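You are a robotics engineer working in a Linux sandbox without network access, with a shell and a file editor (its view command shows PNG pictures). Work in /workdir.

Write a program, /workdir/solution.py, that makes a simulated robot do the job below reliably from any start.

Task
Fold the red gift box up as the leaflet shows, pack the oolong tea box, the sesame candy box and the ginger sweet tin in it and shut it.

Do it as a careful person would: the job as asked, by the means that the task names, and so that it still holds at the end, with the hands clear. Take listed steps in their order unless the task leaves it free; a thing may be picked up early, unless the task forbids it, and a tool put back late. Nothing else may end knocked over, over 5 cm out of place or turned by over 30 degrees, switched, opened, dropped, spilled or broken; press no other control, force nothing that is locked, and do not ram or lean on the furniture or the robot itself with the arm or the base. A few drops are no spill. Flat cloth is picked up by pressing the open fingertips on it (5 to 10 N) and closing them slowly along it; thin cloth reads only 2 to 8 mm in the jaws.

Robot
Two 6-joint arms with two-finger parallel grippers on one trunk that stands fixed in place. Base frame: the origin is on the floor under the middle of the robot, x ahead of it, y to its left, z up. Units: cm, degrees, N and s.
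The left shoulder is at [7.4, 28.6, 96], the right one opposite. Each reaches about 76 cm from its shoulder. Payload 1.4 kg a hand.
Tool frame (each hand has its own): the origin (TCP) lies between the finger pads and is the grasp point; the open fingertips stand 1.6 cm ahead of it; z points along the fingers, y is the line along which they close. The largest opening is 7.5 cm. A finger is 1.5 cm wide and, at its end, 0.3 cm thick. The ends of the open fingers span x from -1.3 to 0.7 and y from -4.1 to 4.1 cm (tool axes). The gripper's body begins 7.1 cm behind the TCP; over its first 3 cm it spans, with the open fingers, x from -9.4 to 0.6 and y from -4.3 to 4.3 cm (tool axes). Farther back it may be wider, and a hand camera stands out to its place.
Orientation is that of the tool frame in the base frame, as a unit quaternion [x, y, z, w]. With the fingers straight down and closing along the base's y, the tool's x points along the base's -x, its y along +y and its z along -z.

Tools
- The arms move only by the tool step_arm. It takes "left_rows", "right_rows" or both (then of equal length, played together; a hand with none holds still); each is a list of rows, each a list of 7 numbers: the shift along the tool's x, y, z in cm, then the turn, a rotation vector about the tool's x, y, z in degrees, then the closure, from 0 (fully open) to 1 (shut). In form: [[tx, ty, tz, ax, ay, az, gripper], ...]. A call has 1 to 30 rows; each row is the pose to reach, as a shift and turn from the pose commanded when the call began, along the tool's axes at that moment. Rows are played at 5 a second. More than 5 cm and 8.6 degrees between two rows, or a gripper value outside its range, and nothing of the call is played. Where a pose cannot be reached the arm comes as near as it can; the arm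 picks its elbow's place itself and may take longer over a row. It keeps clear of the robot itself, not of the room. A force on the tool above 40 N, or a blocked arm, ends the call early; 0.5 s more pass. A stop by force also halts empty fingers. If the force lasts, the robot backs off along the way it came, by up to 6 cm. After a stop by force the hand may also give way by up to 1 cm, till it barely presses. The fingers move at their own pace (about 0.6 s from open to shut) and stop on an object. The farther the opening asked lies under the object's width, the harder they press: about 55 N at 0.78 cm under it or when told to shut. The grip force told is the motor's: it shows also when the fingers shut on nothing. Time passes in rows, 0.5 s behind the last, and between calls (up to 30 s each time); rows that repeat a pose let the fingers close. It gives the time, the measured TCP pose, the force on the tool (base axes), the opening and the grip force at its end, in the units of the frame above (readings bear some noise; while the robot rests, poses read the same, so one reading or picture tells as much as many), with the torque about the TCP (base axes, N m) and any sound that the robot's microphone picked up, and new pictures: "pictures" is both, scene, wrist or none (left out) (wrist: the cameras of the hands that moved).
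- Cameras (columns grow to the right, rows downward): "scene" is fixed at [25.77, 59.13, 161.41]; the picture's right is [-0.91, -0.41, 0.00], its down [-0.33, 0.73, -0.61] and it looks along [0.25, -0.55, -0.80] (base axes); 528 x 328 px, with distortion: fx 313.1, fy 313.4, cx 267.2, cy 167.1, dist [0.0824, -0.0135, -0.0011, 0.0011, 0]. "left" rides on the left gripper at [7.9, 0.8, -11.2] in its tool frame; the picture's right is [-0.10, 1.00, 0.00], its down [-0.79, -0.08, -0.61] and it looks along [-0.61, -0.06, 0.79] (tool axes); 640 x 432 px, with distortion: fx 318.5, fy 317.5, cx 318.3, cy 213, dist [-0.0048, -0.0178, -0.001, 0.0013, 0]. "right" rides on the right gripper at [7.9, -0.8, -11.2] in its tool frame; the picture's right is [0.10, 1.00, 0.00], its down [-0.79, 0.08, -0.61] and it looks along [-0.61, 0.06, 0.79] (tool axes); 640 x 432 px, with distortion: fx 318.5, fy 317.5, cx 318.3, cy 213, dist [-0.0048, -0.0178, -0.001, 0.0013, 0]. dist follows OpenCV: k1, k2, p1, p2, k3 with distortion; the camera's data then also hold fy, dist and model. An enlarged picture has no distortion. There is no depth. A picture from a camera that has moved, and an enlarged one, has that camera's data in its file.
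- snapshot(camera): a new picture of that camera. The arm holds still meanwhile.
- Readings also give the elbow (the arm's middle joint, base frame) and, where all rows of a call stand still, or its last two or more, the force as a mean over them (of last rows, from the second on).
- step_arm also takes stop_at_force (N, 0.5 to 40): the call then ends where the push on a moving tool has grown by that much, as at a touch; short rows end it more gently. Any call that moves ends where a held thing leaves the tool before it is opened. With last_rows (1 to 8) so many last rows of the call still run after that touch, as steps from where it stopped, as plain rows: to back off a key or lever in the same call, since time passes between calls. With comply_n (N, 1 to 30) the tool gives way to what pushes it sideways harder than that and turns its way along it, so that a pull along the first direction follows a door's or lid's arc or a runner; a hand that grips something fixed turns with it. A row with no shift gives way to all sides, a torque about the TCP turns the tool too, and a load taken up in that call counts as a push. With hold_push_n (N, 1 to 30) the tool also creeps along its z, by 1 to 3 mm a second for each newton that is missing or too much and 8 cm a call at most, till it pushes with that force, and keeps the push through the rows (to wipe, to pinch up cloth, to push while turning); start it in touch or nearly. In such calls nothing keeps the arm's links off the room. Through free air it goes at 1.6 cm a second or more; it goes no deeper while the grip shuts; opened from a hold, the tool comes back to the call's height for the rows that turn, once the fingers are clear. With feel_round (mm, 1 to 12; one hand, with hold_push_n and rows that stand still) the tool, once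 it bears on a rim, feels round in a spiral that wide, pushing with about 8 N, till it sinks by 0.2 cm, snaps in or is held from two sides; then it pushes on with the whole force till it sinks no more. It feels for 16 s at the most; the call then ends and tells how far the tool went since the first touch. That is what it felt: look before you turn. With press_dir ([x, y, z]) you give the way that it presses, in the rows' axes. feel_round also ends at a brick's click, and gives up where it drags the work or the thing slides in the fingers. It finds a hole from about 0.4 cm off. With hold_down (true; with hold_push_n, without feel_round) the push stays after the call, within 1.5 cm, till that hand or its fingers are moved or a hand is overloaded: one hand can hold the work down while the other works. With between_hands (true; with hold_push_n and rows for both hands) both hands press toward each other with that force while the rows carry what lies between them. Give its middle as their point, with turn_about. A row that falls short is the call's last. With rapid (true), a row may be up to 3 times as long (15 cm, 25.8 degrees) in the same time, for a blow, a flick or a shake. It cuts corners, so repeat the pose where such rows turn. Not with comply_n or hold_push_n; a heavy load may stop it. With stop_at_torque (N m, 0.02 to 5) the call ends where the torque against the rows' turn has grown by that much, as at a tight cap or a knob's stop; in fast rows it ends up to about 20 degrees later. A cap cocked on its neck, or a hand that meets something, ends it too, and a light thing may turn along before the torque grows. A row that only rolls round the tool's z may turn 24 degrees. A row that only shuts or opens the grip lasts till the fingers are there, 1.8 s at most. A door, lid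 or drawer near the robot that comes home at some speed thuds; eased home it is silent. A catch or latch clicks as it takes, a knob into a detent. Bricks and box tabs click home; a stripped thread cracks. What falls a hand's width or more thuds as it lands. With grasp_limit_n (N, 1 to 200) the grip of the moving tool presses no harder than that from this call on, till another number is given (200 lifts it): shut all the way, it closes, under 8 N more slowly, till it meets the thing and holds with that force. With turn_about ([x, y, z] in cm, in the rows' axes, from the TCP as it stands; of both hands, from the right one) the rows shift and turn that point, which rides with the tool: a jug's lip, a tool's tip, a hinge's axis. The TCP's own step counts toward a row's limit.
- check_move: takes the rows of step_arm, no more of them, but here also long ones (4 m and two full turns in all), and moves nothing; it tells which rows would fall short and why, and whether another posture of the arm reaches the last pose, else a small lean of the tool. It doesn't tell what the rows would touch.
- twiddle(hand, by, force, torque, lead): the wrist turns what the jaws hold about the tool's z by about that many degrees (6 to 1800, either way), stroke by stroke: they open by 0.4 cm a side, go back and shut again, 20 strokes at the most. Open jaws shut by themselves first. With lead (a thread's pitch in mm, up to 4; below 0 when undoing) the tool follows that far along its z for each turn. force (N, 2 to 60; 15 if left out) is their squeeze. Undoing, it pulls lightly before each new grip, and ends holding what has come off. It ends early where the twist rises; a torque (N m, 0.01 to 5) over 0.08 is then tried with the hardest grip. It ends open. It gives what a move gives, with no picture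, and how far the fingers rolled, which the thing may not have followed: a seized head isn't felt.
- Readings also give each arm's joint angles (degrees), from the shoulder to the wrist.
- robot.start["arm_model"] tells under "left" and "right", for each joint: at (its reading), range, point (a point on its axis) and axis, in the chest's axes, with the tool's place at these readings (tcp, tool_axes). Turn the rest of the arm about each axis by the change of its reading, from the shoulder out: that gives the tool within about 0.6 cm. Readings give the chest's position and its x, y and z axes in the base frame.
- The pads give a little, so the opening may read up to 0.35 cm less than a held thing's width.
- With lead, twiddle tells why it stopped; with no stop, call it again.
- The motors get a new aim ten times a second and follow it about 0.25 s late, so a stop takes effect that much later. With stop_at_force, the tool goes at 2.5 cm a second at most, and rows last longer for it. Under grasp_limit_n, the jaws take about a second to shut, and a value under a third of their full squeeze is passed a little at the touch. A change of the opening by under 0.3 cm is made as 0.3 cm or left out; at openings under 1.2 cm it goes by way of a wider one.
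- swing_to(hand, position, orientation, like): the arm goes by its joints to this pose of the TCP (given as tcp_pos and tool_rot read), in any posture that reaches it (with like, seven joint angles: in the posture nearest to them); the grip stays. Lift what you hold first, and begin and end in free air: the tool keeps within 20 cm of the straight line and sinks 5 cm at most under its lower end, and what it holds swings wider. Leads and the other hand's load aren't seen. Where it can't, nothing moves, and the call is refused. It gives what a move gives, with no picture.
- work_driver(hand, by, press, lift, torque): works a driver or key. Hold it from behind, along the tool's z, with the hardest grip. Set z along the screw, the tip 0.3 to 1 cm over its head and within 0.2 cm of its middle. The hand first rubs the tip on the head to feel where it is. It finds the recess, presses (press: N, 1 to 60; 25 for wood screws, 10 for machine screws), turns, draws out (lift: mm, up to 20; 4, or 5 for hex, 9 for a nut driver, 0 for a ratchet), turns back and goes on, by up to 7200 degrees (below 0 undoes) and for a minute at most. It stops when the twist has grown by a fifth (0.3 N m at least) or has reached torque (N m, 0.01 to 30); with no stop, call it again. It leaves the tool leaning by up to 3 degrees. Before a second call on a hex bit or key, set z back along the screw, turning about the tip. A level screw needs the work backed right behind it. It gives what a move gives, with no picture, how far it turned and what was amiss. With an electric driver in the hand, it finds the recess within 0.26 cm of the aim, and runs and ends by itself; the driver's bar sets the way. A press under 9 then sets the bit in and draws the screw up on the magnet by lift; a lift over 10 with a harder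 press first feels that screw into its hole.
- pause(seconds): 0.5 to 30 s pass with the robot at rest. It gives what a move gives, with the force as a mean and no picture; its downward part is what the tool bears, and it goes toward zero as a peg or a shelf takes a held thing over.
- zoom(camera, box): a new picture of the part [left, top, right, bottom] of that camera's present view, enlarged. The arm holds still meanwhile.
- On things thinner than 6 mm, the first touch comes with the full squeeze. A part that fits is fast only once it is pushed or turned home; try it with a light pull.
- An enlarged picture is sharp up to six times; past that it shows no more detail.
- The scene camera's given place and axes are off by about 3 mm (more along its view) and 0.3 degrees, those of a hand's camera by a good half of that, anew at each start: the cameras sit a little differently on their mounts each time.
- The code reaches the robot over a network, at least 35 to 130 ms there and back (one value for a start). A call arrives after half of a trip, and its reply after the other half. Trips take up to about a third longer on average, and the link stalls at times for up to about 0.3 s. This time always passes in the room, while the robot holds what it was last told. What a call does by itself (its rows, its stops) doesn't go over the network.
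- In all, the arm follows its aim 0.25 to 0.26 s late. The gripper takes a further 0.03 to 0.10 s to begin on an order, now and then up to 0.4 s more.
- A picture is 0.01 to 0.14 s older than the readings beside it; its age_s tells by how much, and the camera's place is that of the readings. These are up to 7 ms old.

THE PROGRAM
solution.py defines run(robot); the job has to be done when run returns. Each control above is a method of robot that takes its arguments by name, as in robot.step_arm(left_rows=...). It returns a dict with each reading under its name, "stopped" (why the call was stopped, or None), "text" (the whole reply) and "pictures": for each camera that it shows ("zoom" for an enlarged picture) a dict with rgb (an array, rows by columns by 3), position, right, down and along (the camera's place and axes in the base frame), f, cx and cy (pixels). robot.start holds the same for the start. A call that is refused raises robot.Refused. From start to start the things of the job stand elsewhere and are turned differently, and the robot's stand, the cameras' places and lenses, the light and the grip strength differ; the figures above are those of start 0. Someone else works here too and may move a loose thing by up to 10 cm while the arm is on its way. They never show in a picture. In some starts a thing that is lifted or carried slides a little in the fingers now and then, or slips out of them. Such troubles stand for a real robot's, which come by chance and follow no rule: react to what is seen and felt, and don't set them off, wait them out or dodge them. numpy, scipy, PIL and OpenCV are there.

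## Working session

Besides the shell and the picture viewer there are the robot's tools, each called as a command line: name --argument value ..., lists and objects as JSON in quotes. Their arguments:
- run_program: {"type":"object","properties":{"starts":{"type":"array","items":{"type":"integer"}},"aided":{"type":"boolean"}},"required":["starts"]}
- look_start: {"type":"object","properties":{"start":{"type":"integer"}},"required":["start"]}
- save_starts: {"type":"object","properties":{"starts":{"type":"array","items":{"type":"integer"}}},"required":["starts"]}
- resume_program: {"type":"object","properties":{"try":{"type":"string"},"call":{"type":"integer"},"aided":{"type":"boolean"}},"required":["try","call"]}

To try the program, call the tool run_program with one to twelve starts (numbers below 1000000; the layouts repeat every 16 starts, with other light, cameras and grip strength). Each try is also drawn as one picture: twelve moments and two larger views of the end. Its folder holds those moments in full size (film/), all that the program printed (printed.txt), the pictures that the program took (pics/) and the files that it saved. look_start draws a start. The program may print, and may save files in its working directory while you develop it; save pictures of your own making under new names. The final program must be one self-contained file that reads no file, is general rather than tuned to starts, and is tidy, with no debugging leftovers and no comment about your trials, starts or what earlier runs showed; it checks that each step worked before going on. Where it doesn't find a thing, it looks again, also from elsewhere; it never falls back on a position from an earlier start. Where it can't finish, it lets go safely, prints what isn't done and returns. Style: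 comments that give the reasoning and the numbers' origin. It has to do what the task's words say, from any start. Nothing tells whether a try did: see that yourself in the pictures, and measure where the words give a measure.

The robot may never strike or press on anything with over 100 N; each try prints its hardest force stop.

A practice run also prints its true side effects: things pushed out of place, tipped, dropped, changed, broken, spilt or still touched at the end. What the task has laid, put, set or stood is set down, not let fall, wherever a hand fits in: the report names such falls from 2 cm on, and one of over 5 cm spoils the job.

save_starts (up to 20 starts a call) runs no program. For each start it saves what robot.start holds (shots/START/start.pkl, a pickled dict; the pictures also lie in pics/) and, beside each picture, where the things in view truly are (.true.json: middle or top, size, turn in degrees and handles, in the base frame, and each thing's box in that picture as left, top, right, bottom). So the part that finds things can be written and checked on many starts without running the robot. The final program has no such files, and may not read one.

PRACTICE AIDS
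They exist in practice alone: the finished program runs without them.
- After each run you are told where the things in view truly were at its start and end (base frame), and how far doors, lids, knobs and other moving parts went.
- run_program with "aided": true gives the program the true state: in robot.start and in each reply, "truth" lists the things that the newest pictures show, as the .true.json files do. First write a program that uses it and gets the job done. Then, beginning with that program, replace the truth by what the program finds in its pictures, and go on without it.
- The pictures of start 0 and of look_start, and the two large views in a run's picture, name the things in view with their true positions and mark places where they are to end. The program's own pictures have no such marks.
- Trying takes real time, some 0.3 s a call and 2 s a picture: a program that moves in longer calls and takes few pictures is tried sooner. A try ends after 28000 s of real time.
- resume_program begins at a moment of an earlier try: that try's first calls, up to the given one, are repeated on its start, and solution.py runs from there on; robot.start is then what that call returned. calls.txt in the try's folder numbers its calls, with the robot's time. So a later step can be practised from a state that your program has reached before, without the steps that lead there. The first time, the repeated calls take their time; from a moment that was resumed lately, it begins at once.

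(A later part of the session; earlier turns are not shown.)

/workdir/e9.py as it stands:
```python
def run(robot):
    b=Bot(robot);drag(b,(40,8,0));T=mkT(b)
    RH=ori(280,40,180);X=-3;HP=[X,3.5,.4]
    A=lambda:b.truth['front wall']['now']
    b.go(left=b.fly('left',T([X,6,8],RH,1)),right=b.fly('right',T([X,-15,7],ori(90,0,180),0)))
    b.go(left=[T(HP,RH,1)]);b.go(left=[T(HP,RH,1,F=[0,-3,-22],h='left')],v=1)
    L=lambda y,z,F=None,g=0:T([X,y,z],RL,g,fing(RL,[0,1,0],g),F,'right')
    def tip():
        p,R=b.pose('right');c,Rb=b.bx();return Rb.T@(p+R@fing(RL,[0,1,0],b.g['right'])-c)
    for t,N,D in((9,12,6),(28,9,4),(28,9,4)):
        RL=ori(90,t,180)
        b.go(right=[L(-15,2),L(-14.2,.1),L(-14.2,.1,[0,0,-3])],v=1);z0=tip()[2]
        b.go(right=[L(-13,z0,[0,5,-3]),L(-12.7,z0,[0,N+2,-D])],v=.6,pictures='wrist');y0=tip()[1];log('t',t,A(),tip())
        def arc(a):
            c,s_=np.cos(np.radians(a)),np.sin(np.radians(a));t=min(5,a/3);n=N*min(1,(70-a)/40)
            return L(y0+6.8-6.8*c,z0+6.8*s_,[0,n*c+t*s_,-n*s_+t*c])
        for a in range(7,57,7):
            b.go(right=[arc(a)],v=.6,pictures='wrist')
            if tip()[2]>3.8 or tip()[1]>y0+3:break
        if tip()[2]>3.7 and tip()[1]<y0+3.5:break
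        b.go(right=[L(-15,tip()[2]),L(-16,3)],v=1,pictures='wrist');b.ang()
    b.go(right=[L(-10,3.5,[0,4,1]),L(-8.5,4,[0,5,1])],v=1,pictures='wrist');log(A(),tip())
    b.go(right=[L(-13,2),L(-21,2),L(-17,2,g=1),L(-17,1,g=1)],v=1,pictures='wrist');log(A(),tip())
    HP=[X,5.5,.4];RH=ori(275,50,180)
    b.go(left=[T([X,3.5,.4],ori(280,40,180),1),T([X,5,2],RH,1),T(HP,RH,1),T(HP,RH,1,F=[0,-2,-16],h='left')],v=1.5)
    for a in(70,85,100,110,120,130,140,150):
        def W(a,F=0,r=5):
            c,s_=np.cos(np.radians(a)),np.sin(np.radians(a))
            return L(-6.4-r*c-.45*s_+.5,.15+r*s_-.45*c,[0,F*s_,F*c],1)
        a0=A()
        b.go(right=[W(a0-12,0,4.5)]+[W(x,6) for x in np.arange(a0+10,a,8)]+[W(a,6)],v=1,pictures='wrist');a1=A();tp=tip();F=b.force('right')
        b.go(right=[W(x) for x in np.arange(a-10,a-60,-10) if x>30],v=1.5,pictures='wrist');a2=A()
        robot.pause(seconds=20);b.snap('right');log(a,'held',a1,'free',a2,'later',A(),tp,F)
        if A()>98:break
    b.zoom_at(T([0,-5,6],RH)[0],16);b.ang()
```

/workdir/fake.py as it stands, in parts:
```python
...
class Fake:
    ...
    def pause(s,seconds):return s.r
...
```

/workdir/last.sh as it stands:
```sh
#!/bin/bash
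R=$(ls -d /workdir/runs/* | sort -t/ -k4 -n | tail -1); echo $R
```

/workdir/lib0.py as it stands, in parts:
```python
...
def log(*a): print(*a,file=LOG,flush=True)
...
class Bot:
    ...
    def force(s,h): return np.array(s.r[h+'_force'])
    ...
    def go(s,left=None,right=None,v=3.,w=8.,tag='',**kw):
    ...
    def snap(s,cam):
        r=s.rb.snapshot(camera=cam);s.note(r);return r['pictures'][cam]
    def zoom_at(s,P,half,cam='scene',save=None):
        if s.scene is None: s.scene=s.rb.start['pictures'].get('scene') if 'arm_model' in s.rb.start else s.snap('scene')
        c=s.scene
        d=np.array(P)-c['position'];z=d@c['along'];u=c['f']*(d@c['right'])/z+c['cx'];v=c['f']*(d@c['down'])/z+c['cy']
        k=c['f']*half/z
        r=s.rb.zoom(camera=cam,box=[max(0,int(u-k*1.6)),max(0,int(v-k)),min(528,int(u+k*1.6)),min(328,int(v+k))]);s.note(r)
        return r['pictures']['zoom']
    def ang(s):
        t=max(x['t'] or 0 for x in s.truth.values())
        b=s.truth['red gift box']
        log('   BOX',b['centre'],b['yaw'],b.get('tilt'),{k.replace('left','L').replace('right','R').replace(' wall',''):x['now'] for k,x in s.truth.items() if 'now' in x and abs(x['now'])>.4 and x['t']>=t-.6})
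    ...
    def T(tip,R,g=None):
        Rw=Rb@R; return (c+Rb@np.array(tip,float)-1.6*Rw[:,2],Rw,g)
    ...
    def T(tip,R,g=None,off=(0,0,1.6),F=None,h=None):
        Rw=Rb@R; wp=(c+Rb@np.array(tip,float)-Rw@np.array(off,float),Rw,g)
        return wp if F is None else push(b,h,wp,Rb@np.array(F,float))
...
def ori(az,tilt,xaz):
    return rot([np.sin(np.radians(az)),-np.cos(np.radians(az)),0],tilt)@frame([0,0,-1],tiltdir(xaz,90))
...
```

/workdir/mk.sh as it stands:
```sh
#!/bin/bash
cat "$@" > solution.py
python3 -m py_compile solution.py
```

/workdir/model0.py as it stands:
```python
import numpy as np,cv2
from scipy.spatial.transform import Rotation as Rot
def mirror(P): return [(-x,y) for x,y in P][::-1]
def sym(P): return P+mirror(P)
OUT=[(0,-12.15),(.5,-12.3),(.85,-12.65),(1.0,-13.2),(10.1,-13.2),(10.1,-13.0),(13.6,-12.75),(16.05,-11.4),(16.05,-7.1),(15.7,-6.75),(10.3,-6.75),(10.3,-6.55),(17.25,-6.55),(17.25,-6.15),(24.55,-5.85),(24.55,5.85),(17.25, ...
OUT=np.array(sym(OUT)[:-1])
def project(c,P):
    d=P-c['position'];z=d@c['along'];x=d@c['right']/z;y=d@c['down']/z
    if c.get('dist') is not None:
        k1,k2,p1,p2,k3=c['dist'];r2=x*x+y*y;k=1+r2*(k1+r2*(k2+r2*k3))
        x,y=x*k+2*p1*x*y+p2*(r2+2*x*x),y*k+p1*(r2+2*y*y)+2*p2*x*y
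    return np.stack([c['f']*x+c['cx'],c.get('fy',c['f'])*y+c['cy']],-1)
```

```bash
cd /workdir && R=$(./last.sh); cat $R/log.txt | grep -v '^  [fl]\|^drag' | cut -c1-180 | head -50
```

```text
t 9 -0.0 [ -2.92 -11.73   0.11]
   BOX [40.4, 8.0, 74.1] 0.0 0 {'front': 0.7}
t 28 0.7 [ -2.88 -12.     0.34]
   BOX [40.4, 8.0, 74.1] 0.0 0 {'front': 1.7}
t 28 1.6 [ -2.89 -11.99   0.34]
   BOX [40.4, 8.0, 74.1] 0.0 0 {'front': 3.9}
3.9 [-2.38 -5.72  5.66]
3.9 [ -2.97 -17.18   1.37]
70 held 27.9 free 17.7 later 17.5 [ -2.62 -11.24   3.97] [ -1.4 -11.7   1.5]
85 held 79.3 free 38.9 later 38.2 [-2.83 -6.74  6.08] [-3.8 -6.5  1.1]
100 held 85.5 free 46.8 later 46.4 [-2.85 -5.76  5.62] [-1.8 -4.8  1.3]
110 held 98.1 free 53.8 later 53.3 [-2.96 -4.95  5.23] [-1.3 -5.8  0.3]
120 held 108.9 free 61.4 later 61.2 [-3.07 -3.98  4.93] [-0.4 -4.6  0.8]
130 held 117.6 free 68.7 later 68.4 [-3.15 -3.56  4.22] [ 0.8 -4.1  3. ]
140 held 132.5 free 76.9 later 75.7 [-3.1  -2.27  4.06] [-3.3 -5.3  4. ]
150 held 136.4 free 88.8 later 87.0 [-2.95 -1.68  4.17] [ 0.6 -0.7  5.8]
   BOX [40.4, 8.5, 74.2] 0.0 0 {'L front ear': -1.1, 'front': 87.0, 'R front ear': -1.1}
```

```bash
cd /workdir
cat >> lib0.py <<'EOF'
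def save(b,name):
    pickle.dump((b.r['t'],b.cmd,b.g,b.truth),open(name+'.pkl','wb'));log('SAVED',name,'t',b.r['t'])
def load(robot,path):
    b=Bot(robot);t,b.cmd,b.g,tr=pickle.load(open('/workdir/runs/'+path+'.pkl','rb'));b.truth={**tr,**b.truth};log('resume',t,b.r['t']);return b
EOF
python3 - <<'EOF'
s=open('e9.py').read()
s=s.replace("((9,12,6),(28,9,4),(28,9,4))","((6,12,6),(15,12,6),(28,10,4),(28,9,4))").replace("for a in range(7,57,7):\n            b.go(right=[arc(a)],v=.6,pictures='wrist')","out=[]\n        for a in [0,3,6,9,12,15,18,21,24,27,30,35,42,49,56]:\n            b.go(right=[arc(a)],v=.3,pictures='wrist');out.append((A(),int(b.force('right')[1]),int(b.force('right')[2])))")
s=s.replace("        if tip()[2]>3.7 and","        log(out)\n        if tip()[2]>3.7 and").replace("log('t',t,A(),tip())","log('t',t,A(),z0,tip())")
a=s.index("    for a in(70,85")
s=s[:a]+'''    def W(a,F=0,r=5):
        c,s_=np.cos(np.radians(a)),np.sin(np.radians(a))
        return L(-6.4-r*c-.45*s_+.5,.15+r*s_-.45*c,[0,F*s_,F*c],1)
    for a,hold in((100,0),(100,60),(120,0),(140,0),(140,0),(140,60),(160,0),(175,0),(190,0),(190,60)):
        a0=A();rr=lambda x:4.3 if x<120 else 5
        b.go(right=[W(a0-15,0,4.5)]+[W(x,7,rr(x)) for x in np.arange(a0+10,a,8)]+[W(a,7,rr(a))],v=1,pictures='wrist');a1=A();tp=tip();F=b.force('right')
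        for i in range(hold//30):robot.pause(seconds=30)
        b.snap('right');a3=A()
        b.go(right=[W(x) for x in np.arange(a-10,a*.4-10,-10)],v=1.5,pictures='wrist');a2=A()
        robot.pause(seconds=20);b.snap('right');log(a,hold,'held',a1,a3,'free',a2,'later',A(),tp,F)
    for i in range(6):robot.pause(seconds=30);b.snap('right');log(A())
    b.zoom_at(T([0,-5,6],RH)[0],16);b.ang()
'''
s=s.replace("HP=[X,5.5,.4];RH=ori(275,50,180)","HP=[X,6,.4];RH=ori(275,50,180)").replace("[X,5,2]","[X,6,2]")
open('e9.py','w').write(s)
EOF
./mk.sh lib0.py e9.py
```

```text
(no output)
```

run_program --starts '[0]' --aided true

```text
start 0: the program ran to its end; ended at 732 s after 122 calls; force stops 0; side effects: gift box is still touched; picture: runs/030_start0/film.png
truly, at the start (base frame, cm): red gift box middle [48.0, 7.3, 74.1], turned -5.0 degrees; oolong tea box middle [54.4, -26.2, 75.5], turned 125.0 degrees; red gift box inside top [48.1, 7.7, 74.3], turned -5.0 degrees; sesame candy box middle [48.2, -30.6, 75.3], turned 125.0 degrees; ginger sweet tin middle [41.9, -35.1, 75.3], turned 125.0 degrees; red gift box left inner wall middle [27.0, 9.4, 74.1], turned to 0.0 degrees (shut 90.0, open 0.0); red gift box left wall top middle [30.6, 9.0, 74.1], turned to 0.0 degrees (shut 90.0, open 0.0); red gift box left outer wall middle [34.4, 8.7, 74.1], turned to 0.0 degrees (shut 90.0, open 0.0); red gift box left front ear middle [34.3, -1.1, 74.1], turned to -0.0 degrees (shut 90.0, open 0.0); red gift box left back ear middle [36.2, 18.2, 74.1], turned to 0.0 degrees (shut 90.0, open 0.0); red gift box front wall middle [47.1, -2.4, 74.1], turned to 0.0 degrees (shut 90.0, open 0.0); red gift box left lid wing middle [38.2, 27.9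, 74.1], turned to 0.0 degrees (shut 90.0, open 0.0); red gift box back wall middle [49.0, 17.1, 74.1], turned to -0.0 degrees (shut 90.0, open 0.0); gift tray middle [48.2, -30.6, 74.7], turned 125.0 degrees; red gift box lid middle [49.9, 26.7, 74.1], turned to 0.0 degrees (shut 90.0, open 0.0); red gift box right front ear middle [59.9, -3.5, 74.1], turned to -0.0 degrees (shut 90.0, open 0.0)
truly, at the end (base frame, cm): red gift box middle [40.3, 8.0, 74.2], turned 1.0 degrees; oolong tea box middle [54.4, -26.2, 75.5], turned 125.0 degrees; red gift box inside top [40.3, 8.4, 74.3], turned 1.0 degrees; sesame candy box middle [48.2, -30.6, 75.3], turned 125.0 degrees; ginger sweet tin middle [41.9, -35.1, 75.3], turned 125.0 degrees; red gift box back wall middle [40.2, 17.9, 74.1], turned to 0.0 degrees (shut 90.0, open 0.0); red gift box front wall middle [40.4, 2.0, 77.5], turned to 96.0 degrees (shut 90.0, open 0.0); red gift box left front ear middle [28.3, -0.2, 77.6], turned to -43.3 degrees (shut 90.0, open 0.0); red gift box left back ear middle [27.3, 17.5, 74.2], turned to 0.0 degrees (shut 90.0, open 0.0); red gift box lid middle [40.0, 27.5, 74.1], turned to -0.0 degrees (shut 90.0, open 0.0); red gift box left outer wall middle [26.6, 7.8, 74.2], turned to 0.0 degrees (shut 90.0, open 0.0); red gift box right front ear middle [52.5, 0.2, 77.6], turned to -43.3 degrees (shut 90.0, open 0.0); red gift box left lid wing middle [28.3, 27.4, 74.2], turned to 0.0 degrees (shut 90.0, open 0.0); red gift box right back ear middle [53.0, 17.9, 74.2], turned to 0.0 degrees (shut 90.0, open 0.0); red gift box left wall top middle [22.8, 7.8, 74.2], turned to -0.0 degrees (shut 90.0, open 0.0); red gift box right outer wall middle [54.1, 8.2, 74.2], turned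 to 0.0 degrees (shut 90.0, open 0.0)
truly, parts that move: red gift box left inner wall turns from 90 (shut) to 0 (open) degrees: 0 at the start, 0 to 0 on the way, 0 at the end; red gift box left wall top turns from 90 (shut) to 0 (open) degrees: 0 at the start, 0 to 0 on the way, -0 at the end; red gift box left outer wall turns from 90 (shut) to 0 (open) degrees: 0 at the start, 0 to 0.9 on the way, 0 at the end; red gift box left front ear turns from 90 (shut) to 0 (open) degrees: -0 at the start, -75.8 to -0 on the way, -43.3 at the end; red gift box left back ear turns from 90 (shut) to 0 (open) degrees: 0 at the start, 0 to 0 on the way, 0 at the end; red gift box front wall turns from 90 (shut) to 0 (open) degrees: 0 at the start, 0 to 160.3 on the way, 96 at the end; red gift box left lid wing turns from 90 (shut) to 0 (open) degrees: 0 at the start, 0 to 0 on the way, 0 at the end; red gift box back wall turns from 90 (shut) to 0 (open) degrees: -0 at the start, -0 to 3.6 on the way, 0 at the end
```

```bash
cd /workdir && R=$(./last.sh); cat $R/log.txt | grep -v '^  [fl]\|^drag' | cut -c1-280 | head -50
```

```text
t 6 -0.0 0.03033439633713897 [ -2.87 -11.61   0.07]
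[(0.0, -14, 0), (1.6, -13, -1), (2.2, -11, 0), (4.4, -12, -1), (7.6, -11, 0), (11.1, -13, -2), (12.9, -13, -1), (13.7, -13, -1), (14.1, -11, -1), (17.8, -13, 0), (18.1, -14, 0), (2.7, 2, 0)]
   BOX [40.4, 8.0, 74.1] 1.0 0 {'front': 2.7}
t 15 2.7 0.07731700973953082 [ -2.82 -11.61   0.18]
[(3.3, -10, 0), (4.4, -13, 0), (5.2, -12, 0), (8.4, -11, -1), (12.2, -13, 0), (15.5, -15, 0), (15.9, -13, 0), (16.8, -12, 0), (19.2, -13, 0), (21.3, -13, 0), (23.1, -13, 0), (30.5, -11, 0), (36.9, -8, 0)]
42.0 [ -2.9  -10.12   4.43]
18.1 [ -3.07 -17.13   1.1 ]
100 0 held 107.7 107.7 free 53.8 later 53.8 [-2.85 -3.93  5.3 ] [-2.3 -4.9  0.5]
100 60 held 105.7 107.7 free 62.9 later 62.9 [-2.68 -4.12  5.11] [-0.9 -5.8  1.4]
120 0 held 121.0 121.0 free 66.3 later 66.3 [-2.66 -3.02  4.55] [ 1.8 -2.7 -0.5]
140 0 held 135.3 135.3 free 72.5 later 72.5 [-2.65 -1.73  4.09] [-1.8 -3.   3.7]
140 0 held 136.4 136.4 free 76.0 later 76.0 [-2.5  -1.28  4.48] [ 2.7 -1.   5.3]
140 60 held 136.3 137.7 free 81.9 later 81.9 [-2.51 -1.34  4.38] [-1.5 -3.7  4.3]
160 0 held 142.4 142.4 free 83.1 later 83.1 [-2.65 -0.98  3.74] [-2.9 -5.9  9.9]
175 0 held 146.1 146.2 free 85.3 later 85.3 [-2.63 -0.84  3.36] [-3.7 -4.5 14.1]
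190 0 held 149.6 149.9 free 88.0 later 88.0 [-2.58 -0.83  2.98] [-1.1 -2.4 16.9]
190 60 held 158.7 160.3 free 96.0 later 96.0 [-2.63 -0.43  2.3 ] [-2.4 -1.1 13.1]
96.0
96.0
96.0
96.0
96.0
96.0
   BOX [40.3, 8.0, 74.2] 1.0 0 {'L front ear': -43.3, 'front': 96.0, 'R front ear': -43.3}
```

```bash
cd /workdir
cat top.py | head -30; python3 - <<'EOF'
import json,numpy as np
for n in range(16):
    T={}
    for c in('scene','left','right'):
        for t in json.load(open(f'shots/{n}/pics/000_{c}.true.json'))['things']:T[t['name']]=t
    o=T['oolong tea box'];s=T.get('gift tray') or T.get('sesame candy box');a=np.radians(o['yaw'])
    if s is None:print(n,'?');continue
    R=np.array([[np.cos(a),-np.sin(a)],[np.sin(a),np.cos(a)]]);C=np.array([(x,y) for x in(-8,8) for y in(-12,12)])@R.T+s['centre'][:2]
    C=C[np.argsort(-C[:,1])];print(n,C[:2].round(0).tolist())
EOF
```

```text
import pickle,numpy as np,cv2
from model0 import *
S=3
xs=np.arange(105,5,-1/S); ys=np.arange(75,-55,-1/S)
Y,X=np.meshgrid(ys,xs)
P=np.stack([X,Y,np.full_like(X,74.)],-1)
T=[]
for s in range(16):
    c=pickle.load(open(f'shots/{s}/start.pkl','rb'))['pictures']['scene']
    u=project(c,P).astype('f4')
    im=cv2.remap(c['rgb'],u[...,0],u[...,1],cv2.INTER_LINEAR)
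    for x in range(20,101,20): cv2.line(im,(0,(105-x)*S),(im.shape[1],(105-x)*S),(0,255,255),1); cv2.putText(im,str(x),(2,(105-x)*S-2),0,.35,(255,255,0))
    for y in range(-40,61,20): cv2.line(im,((75-y)*S,0),((75-y)*S,im.shape[0]),(0,160,255),1); cv2.putText(im,str(y),((75-y)*S+2,295),0,.35,(255,255,0))
    cv2.putText(im,str(s),(360,18),0,.6,(255,255,255),2)
    T.append(im)
cv2.imwrite('v.png',np.vstack([np.hstack(T[i*4:i*4+4]) for i in range(4)])[...,::-1])
0 [[53.0, -17.0], [63.0, -30.0]]
1 [[51.0, -2.0], [35.0, -7.0]]
2 [[47.0, -13.0], [32.0, -17.0]]
3 [[59.0, -1.0], [36.0, -6.0]]
4 [[60.0, -12.0], [36.0, -15.0]]
5 [[47.0, -16.0], [31.0, -18.0]]
6 [[56.0, -2.0], [67.0, -14.0]]
7 [[42.0, -11.0], [53.0, -23.0]]
8 [[49.0, -7.0], [26.0, -13.0]]
9 [[36.0, -4.0], [26.0, -16.0]]
10 [[40.0, -14.0], [24.0, -15.0]]
11 [[45.0, -20.0], [69.0, -22.0]]
12 [[67.0, -10.0], [52.0, -14.0]]
13 [[31.0, -7.0], [55.0, -9.0]]
14 [[44.0, -16.0], [21.0, -21.0]]
15 [[48.0, -5.0], [34.0, -13.0]]
```

```bash
cd /workdir; ls; wc -l lib0.py e9.py coll.py box.py plan.py fake.py t1.py model0.py
```

```text
__pycache__
all_scene.png
body.pkl
box.py
coll.py
dump.py
e1.py
e2.py
e3.py
e4.py
e5.py
e6.py
e7.py
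e8.py
e9.py
fake.py
geo.py
kin.py
last.sh
lay.py
leaf_all.png
lib0.py
mk.sh
model0.py
mos.py
p1.py
pics
plan.py
probe1.pkl
probe2.pkl
rect.png
rect.py
runs
shots
solution.py
start0
t1.py
t2.py
top.py
v.png
  188 lib0.py
   39 e9.py
   43 coll.py
   31 box.py
   44 plan.py
   37 fake.py
   37 t1.py
   12 model0.py
  431 total
```

```bash
cd /workdir; cat lib0.py
```

```text
import numpy as np,pickle,cv2
from scipy.spatial.transform import Rotation as Rot
np.set_printoptions(precision=2,suppress=True,linewidth=200)
LOG=open('log.txt','w')
def log(*a): print(*a,file=LOG,flush=True)
def rot(axis,deg):
    a=np.asarray(axis,float);return Rot.from_rotvec(a/np.linalg.norm(a)*np.radians(deg)).as_matrix()
def frame(z,x):
    z=np.asarray(z,float);z=z/np.linalg.norm(z);x=np.asarray(x,float);x=x-z*(x@z);x/=np.linalg.norm(x)
    return np.c_[x,np.cross(z,x),z]
DOWN=np.diag([-1.,1,-1])
def rv(R): return np.degrees(Rot.from_matrix(R).as_rotvec())
ARM0={'left': {'at': [43.65, 16.61, 0.0, 78.69, 84.42, 89.61, 43.48], 'range': [[-148.0, 173.0], [-88.0, 118.0], [0.0, 0.0], [2.0, 175.0], [-88.0, 88.0], [2.0, 178.0], [-118.0, 118.0]], 'point': [[6.0, 30.0, -4.09], [7.45, 28.62, 0.0], [7.45, 28.62, 0.0], [12.91, 23.41, 25.3], [30.96, 6.19, 29.01], [33.85, 3.44, 21.63], [30.99, 6.13, 18.08]], 'axis': [[0.0, 0.0, -1.0], [0.6902, 0.7236, 0.0], [0.0, 0.0, 0.0], [0.6902, 0.7236, 0.0], [0.6902, 0.7236, 0.0], [0.7236, -0.6902, 0.0049], [0.0011, 0.0083, 1.0]], 'slides': [False, False, False, False, False, False, False], 'tcp': [26.57, 6.04, 4.98], 'tool_axes': [[-1.0, 0.0029, 0.0011], [0.0029, 1.0, -0.0083], [-0.0011, -0.0083, -1.0]]}, 'right': {'at': [-45.22, 3.56, 0.0, 102.3, 73.73, 90.54, -45.15], 'range': [[-148.0, 173.0], [-88.0, 118.0], [0.0, 0.0], [2.0, 175.0], [-88.0, 88.0], [2.0, 178.0],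 [-118.0, 118.0]], 'point': [[6.0, -30.0, -4.09], [7.41, -31.42, 0.0], [7.41, -31.42, 0.0], [8.57, -32.58, 26.35], [26.32, -50.47, 25.42], [29.14, -53.32, 18.05], [26.35, -50.55, 14.49]], 'axis': [[0.0, 0.0, 1.0], [0.7098, 0.7044, 0.0], [0.0, 0.0, 0.0], [0.7098, 0.7044, 0.0], [0.7098, 0.7044, 0.0], [-0.7044, 0.7098, -0.0071], [-0.0017, -0.0117, -0.9999]], 'slides': [False, False, False, False, False, False, False], 'tcp': [21.93, -50.7, 1.4], 'tool_axes': [[-1.0, 0.0013, 0.0017], [0.0013, 0.9999, -0.0117], [-0.0017, -0.0117, -0.9999]]}}
class Arm:
    J=[0,1,3,4,5,6]
    def __init__(s,start,h):
        m=start.get('arm_model',ARM0)[h]; c=np.array(start['chest position'])
        s.at=np.array(m['at'])[s.J]; s.rng=np.array(m['range'])[s.J]
        s.pt=np.array(m['point'])[s.J]+c; s.ax=np.array(m['axis'])[s.J]
        s.tcp=np.array(m['tcp'])+c; s.R0=np.array(m['tool_axes']).T
    def fk(s,q,full=False):
        R=np.eye(3);t=np.zeros(3);P=[];A=[]
        for i in range(6):
            P.append(R@s.pt[i]+t);A.append(R@s.ax[i])
            Ri=rot(s.ax[i],q[i]-s.at[i]); t=t+R@(s.pt[i]-Ri@s.pt[i]); R=R@Ri
        p=R@s.tcp+t
        return (p,R@s.R0,np.array(P),np.array(A)) if full else (p,R@s.R0)
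    def ik(s,p,R,q0=None,it=60):
        q=np.array(s.at if q0 is None else q0,float)
        for _ in range(it):
            pp,RR,P,A=s.fk(q,True)
            e=np.r_[p-pp,20*Rot.from_matrix(R@RR.T).as_rotvec()]
            if np.abs(e).max()<1e-2:break
            Jm=np.r_[np.cross(A,pp-P).T,20*A.T]
            d=np.degrees(Jm.T@np.linalg.solve(Jm@Jm.T+1.0*np.eye(6),e))
            q=np.clip(q+d*min(1,25/np.abs(d).max()),s.rng[:,0],s.rng[:,1])
        return q,np.linalg.norm(e)
class Bot:
    def __init__(s,robot):
        s.rb=robot; s.r=robot.start; s.cmd={};s.g={};s.truth={};s.rec=[]
        for h in('left','right'):
            s.cmd[h]=s.pose(h); s.g[h]=float(np.clip(1-s.r[h+'_width']/7.5,0,1))
        s.note(s.r); s.arm={h:Arm(s.r,h) for h in s.cmd}; s.scene=None
    def q(s,h): return np.array(s.r[h+'_joint angles'])[Arm.J]
    def note(s,r):
        for t in r.get('truth',[]) or []:
            s.truth[t['name'].replace('red gift box ','')]=dict(t,t=r.get('t') or s.r['t'])
    def pose(s,h): return np.array(s.r[h+'_tcp_pos']),Rot.from_quat(s.r[h+'_tool_rot']).as_matrix()
    def force(s,h): return np.array(s.r[h+'_force'])
    def rows(s,h,wps,v,w):
        p,R=s.cmd[h];g=s.g[h];out=[]
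        for wp in wps:
            p1=p if wp[0] is None else np.array(wp[0],float);R1=R if len(wp)<2 or wp[1] is None else wp[1];g1=g if len(wp)<3 or wp[2] is None else wp[2]
            d=rv(R.T@R1);n=max(1,int(np.ceil(max(np.linalg.norm(p1-p)/v,np.linalg.norm(d)/w))))
            for i in range(1,n+1): out.append((p+(p1-p)*i/n,R@Rot.from_rotvec(np.radians(d)*i/n).as_matrix(),g1))
            p,R,g=p1,R1,g1
        return out
    def go(s,left=None,right=None,v=3.,w=8.,tag='',**kw):
        P={h:s.rows(h,x,v,w) for h,x in(('left',left),('right',right)) if x is not None}
        for h in P:
            q=s.q(h);told=0
            for i,(p,R,g) in enumerate(P[h]):
                q,e=s.arm[h].ik(p,R,q)
                if e>.1:
                    told or log('  UNREACH',tag,h,i,p,'e',round(e,2),q.round(0));told=1; pp,RR=s.arm[h].fk(np.clip(q,s.arm[h].rng[:,0]+1,s.arm[h].rng[:,1]-1));P[h][i]=(pp,RR,g)
        n=max(len(x) for x in P.values())
        for h in P:P[h]+=[P[h][-1]]*(n-len(P[h]))
        pic=kw.pop('pictures',None)
        for k in range(0,n,30):
            a=dict(kw)
            for h in P:
                p0,R0=s.cmd[h]
                a[h+'_rows']=[[*map(float,R0.T@(p-p0)),*map(float,rv(R0.T@R)),float(g)] for p,R,g in P[h][k:k+30]]
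            if pic and k+30>=n:a['pictures']=pic
            s.r=s.rb.step_arm(**a);s.note(s.r)
            for h in P:
                p,R,g=P[h][k:k+30][-1];s.cmd[h]=(p,R);s.g[h]=g
            if s.r['stopped']:
                log('  STOP',s.r['stopped'])
                for h in P:s.cmd[h]=s.pose(h)
                break
        for h in P if tag else ():
            p,R=s.pose(h)
            log(tag,'t',s.r['t'],h[0],'at',p,'err',p-s.cmd[h][0],rv(R@s.cmd[h][1].T).round(1),'F',s.force(h),'w',s.r[h+'_width'])
        extra=[l for l in s.r['text'].split('\n') if l and not l.startswith(('left_','right_','chest','t:','left joints','right joints','stopped'))]
        if extra: log('   ',extra)
        if 'out of reach' in s.r['text']:
            for h in P:s.cmd[h]=s.pose(h)
        return s.r
    def fly(s,h,tgt,**kw):
        q0=s.arm[h].ik(*s.cmd[h],s.q(h))[0];q1,e=s.arm[h].ik(tgt[0],tgt[1],q0)
        if e>.1: log('  FLY UNREACH',h,e,q1.round(0));q1=np.clip(q1,s.arm[h].rng[:,0]+1,s.arm[h].rng[:,1]-1)
        n=int(np.abs(q1-q0).max()/5)+1
        return [(*s.arm[h].fk(q0+(q1-q0)*i/n),tgt[2] if len(tgt)>2 else None) for i in range(1,n+1)]
    def snap(s,cam):
        r=s.rb.snapshot(camera=cam);s.note(r);return r['pictures'][cam]
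    def zoom_at(s,P,half,cam='scene',save=None):
        if s.scene is None: s.scene=s.rb.start['pictures'].get('scene') if 'arm_model' in s.rb.start else s.snap('scene')
        c=s.scene
        d=np.array(P)-c['position'];z=d@c['along'];u=c['f']*(d@c['right'])/z+c['cx'];v=c['f']*(d@c['down'])/z+c['cy']
        k=c['f']*half/z
        r=s.rb.zoom(camera=cam,box=[max(0,int(u-k*1.6)),max(0,int(v-k)),min(528,int(u+k*1.6)),min(328,int(v+k))]);s.note(r)
        return r['pictures']['zoom']
    def ang(s):
        t=max(x['t'] or 0 for x in s.truth.values())
        b=s.truth['red gift box']
        log('   BOX',b['centre'],b['yaw'],b.get('tilt'),{k.replace('left','L').replace('right','R').replace(' wall',''):x['now'] for k,x in s.truth.items() if 'now' in x and abs(x['now'])>.4 and x['t']>=t-.6})
    def bx(s):
        b=s.truth['red gift box'];R=rot([0,0,1],b['yaw']);c=np.array([*b['centre'][:2],74.0])
        return c,R
def tiltdir(az,t):
    return np.array([np.sin(np.radians(t))*np.cos(np.radians(az)),np.sin(np.radians(t))*np.sin(np.radians(az)),-np.cos(np.radians(t))])
def mkT(b):
    c,Rb=b.bx()
    def T(tip,R,g=None):
        Rw=Rb@R; return (c+Rb@np.array(tip,float)-1.6*Rw[:,2],Rw,g)
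    return T
def look(b,cams=('scene',)):
    for c in cams:b.snap(c)
    b.ang()
KP=np.array([80,80,80,10,10,10.])
def push(b,h,wp,F):
    """command that makes the tool at pose wp press with world force F (N) at the tip"""
    if type(b.rb).__name__=='Fake':return wp
    a=b.arm[h];q,e=a.ik(wp[0],wp[1],b.q(h));p,R,P,A=a.fk(q,True)
    tip=p+1.6*R[:,2]
    dq=np.degrees((np.cross(A,tip-P)@np.array(F,float))/100/KP)
    p2,R2=a.fk(q+dq)
    return (wp[0]+p2-p,R2@R.T@wp[1],wp[2])
def mkT(b):
    c,Rb=b.bx()
    def T(tip,R,g=None,off=(0,0,1.6),F=None,h=None):
        Rw=Rb@R; wp=(c+Rb@np.array(tip,float)-Rw@np.array(off,float),Rw,g)
        return wp if F is None else push(b,h,wp,Rb@np.array(F,float))
    return T
def ori(az,tilt,xaz):
    return rot([np.sin(np.radians(az)),-np.cos(np.radians(az)),0],tilt)@frame([0,0,-1],tiltdir(xaz,90))
def fing(R,d,g=0):return (0,-np.sign(R[:,1]@d)*(3.75*(1-g)+.05),1.6)
def seed_ik(a,p,R):
    w=p+R@[-4.4,0,-16.6];az=np.degrees(np.arctan2(w[1]-a.pt[0][1],w[0]-a.pt[0][0]))*a.ax[0][2];best=None
    for j7 in(0,80,-80):
        q,e=a.ik(p,R,[az,30,80,50,90,j7],25)
        if best is None or e<best[1]:best=(q,e)
        if e<.03:break
    return best
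def _fly(s,h,tgt,**kw):
    q0=s.arm[h].ik(*s.cmd[h],s.q(h))[0];q1,e=seed_ik(s.arm[h],tgt[0],tgt[1])
    if e>.1: log('  FLY UNREACH',h,e,q1.round(0));q1=np.clip(q1,s.arm[h].rng[:,0]+1,s.arm[h].rng[:,1]-1)
    n=int(np.abs(q1-q0).max()/5)+1
    return [(*s.arm[h].fk(q0+(q1-q0)*i/n),tgt[2] if len(tgt)>2 else None) for i in range(1,n+1)]
Bot.fly=_fly
def park(b,h,z=96):
    b.go(**{h:b.fly(h,(np.array([32,38 if h=='left' else -30,z]),DOWN,None))})

BASE={'left':np.array([6,30.]),'right':np.array([6,-30.])}
def natural(h,xy):
    d=xy-BASE[h];az=np.degrees(np.arctan2(d[1],d[0]));return ori(az,np.clip((np.linalg.norm(d)-36)*1.4,0,35),az+180)
def r2(deg):return rot([0,0,1],deg)[:2,:2]
def drag(b,goal,edge=20,N=6,mu=.45):
    G=np.array([(x,y) for x in np.arange(-22,22.1,2) for y in np.arange(-11,30,2) if (abs(y)<4.5 and not 8<abs(x)<11) or (abs(x)<8.5) or (abs(x)<14.5 and (8<abs(y)<12 or 18<y<22))])
    for it in range(8):
        b.snap('scene');c,Rb=b.bx();p0=np.array([*c[:2],b.truth['red gift box']['yaw']]);d=np.array(goal)-p0;log('drag',p0)
        if np.abs(d[:2]).max()<.8 and abs(d[2])<2.5:return
        for f in(1,.7,.5,.35,.2):
            path=[p0+d*f*t for t in np.linspace(0,1,max(2,int(max(abs(d[2])*f/5,np.hypot(*d[:2])*f/2))+1))]
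            W=np.array([G@r2(p[2]).T+p[:2] for p in path])
            r={h:np.linalg.norm(W-BASE[h],axis=2).max(0) for h in BASE};ok=W[...,0].min(0)>max(28,edge+2)
            sep=(W[:,:,None,1]-W[:,None,:,1]).min(0)
            cost=np.maximum(r['left']-42,0)[:,None]+np.maximum(r['right']-42,0)[None]+np.maximum(26-sep,0)+.02*np.abs(G).sum(1)[:,None]+.02*np.abs(G).sum(1)[None]
            cost[~((ok&(r['left']<55))[:,None]&(ok&(r['right']<57))[None]&(sep>17))]=1e9
            i,j=np.unravel_index(cost.argmin(),cost.shape)
            if cost[i,j]<1e8:break
        else:log('no stroke');return
        T={'left':W[:,i],'right':W[:,j]};log('  f',f,G[i],G[j])
        def wp(h,xy,z,F=None):
            R=natural(h,xy);w=(np.array([*xy,74.3+z])-1.6*R[:,2],R,1)
            return w if F is None else push(b,h,w,F)
        b.go(**{h:b.fly(h,wp(h,T[h][0],4)) for h in T})
        b.go(**{h:[wp(h,T[h][0],.2),wp(h,T[h][0],.2,[0,0,-N])] for h in T},v=1.5)
        def F(h,k):
            v=T[h][k]-T[h][k-1];return [*(v/max(np.linalg.norm(v),.3)*mu*N),-N]
        b.go(**{h:[wp(h,T[h][k],.2,F(h,k)) for k in range(1,len(path))] for h in T},v=4)
        log('  lag',[(b.pose(h)[0]+1.6*b.pose(h)[1][:,2])[:2]-T[h][-1] for h in T],[b.force(h) for h in T])
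        b.go(**{h:[wp(h,T[h][-1],.2,[0,0,-N/2]),wp(h,T[h][-1],1),wp(h,T[h][-1],8)] for h in T},v=3)
def save(b,name):
    pickle.dump((b.r['t'],b.cmd,b.g,b.truth),open(name+'.pkl','wb'));log('SAVED',name,'t',b.r['t'])
def load(robot,path):
    b=Bot(robot);t,b.cmd,b.g,tr=pickle.load(open('/workdir/runs/'+path+'.pkl','rb'));b.truth={**tr,**b.truth};log('resume',t,b.r['t']);return b
```

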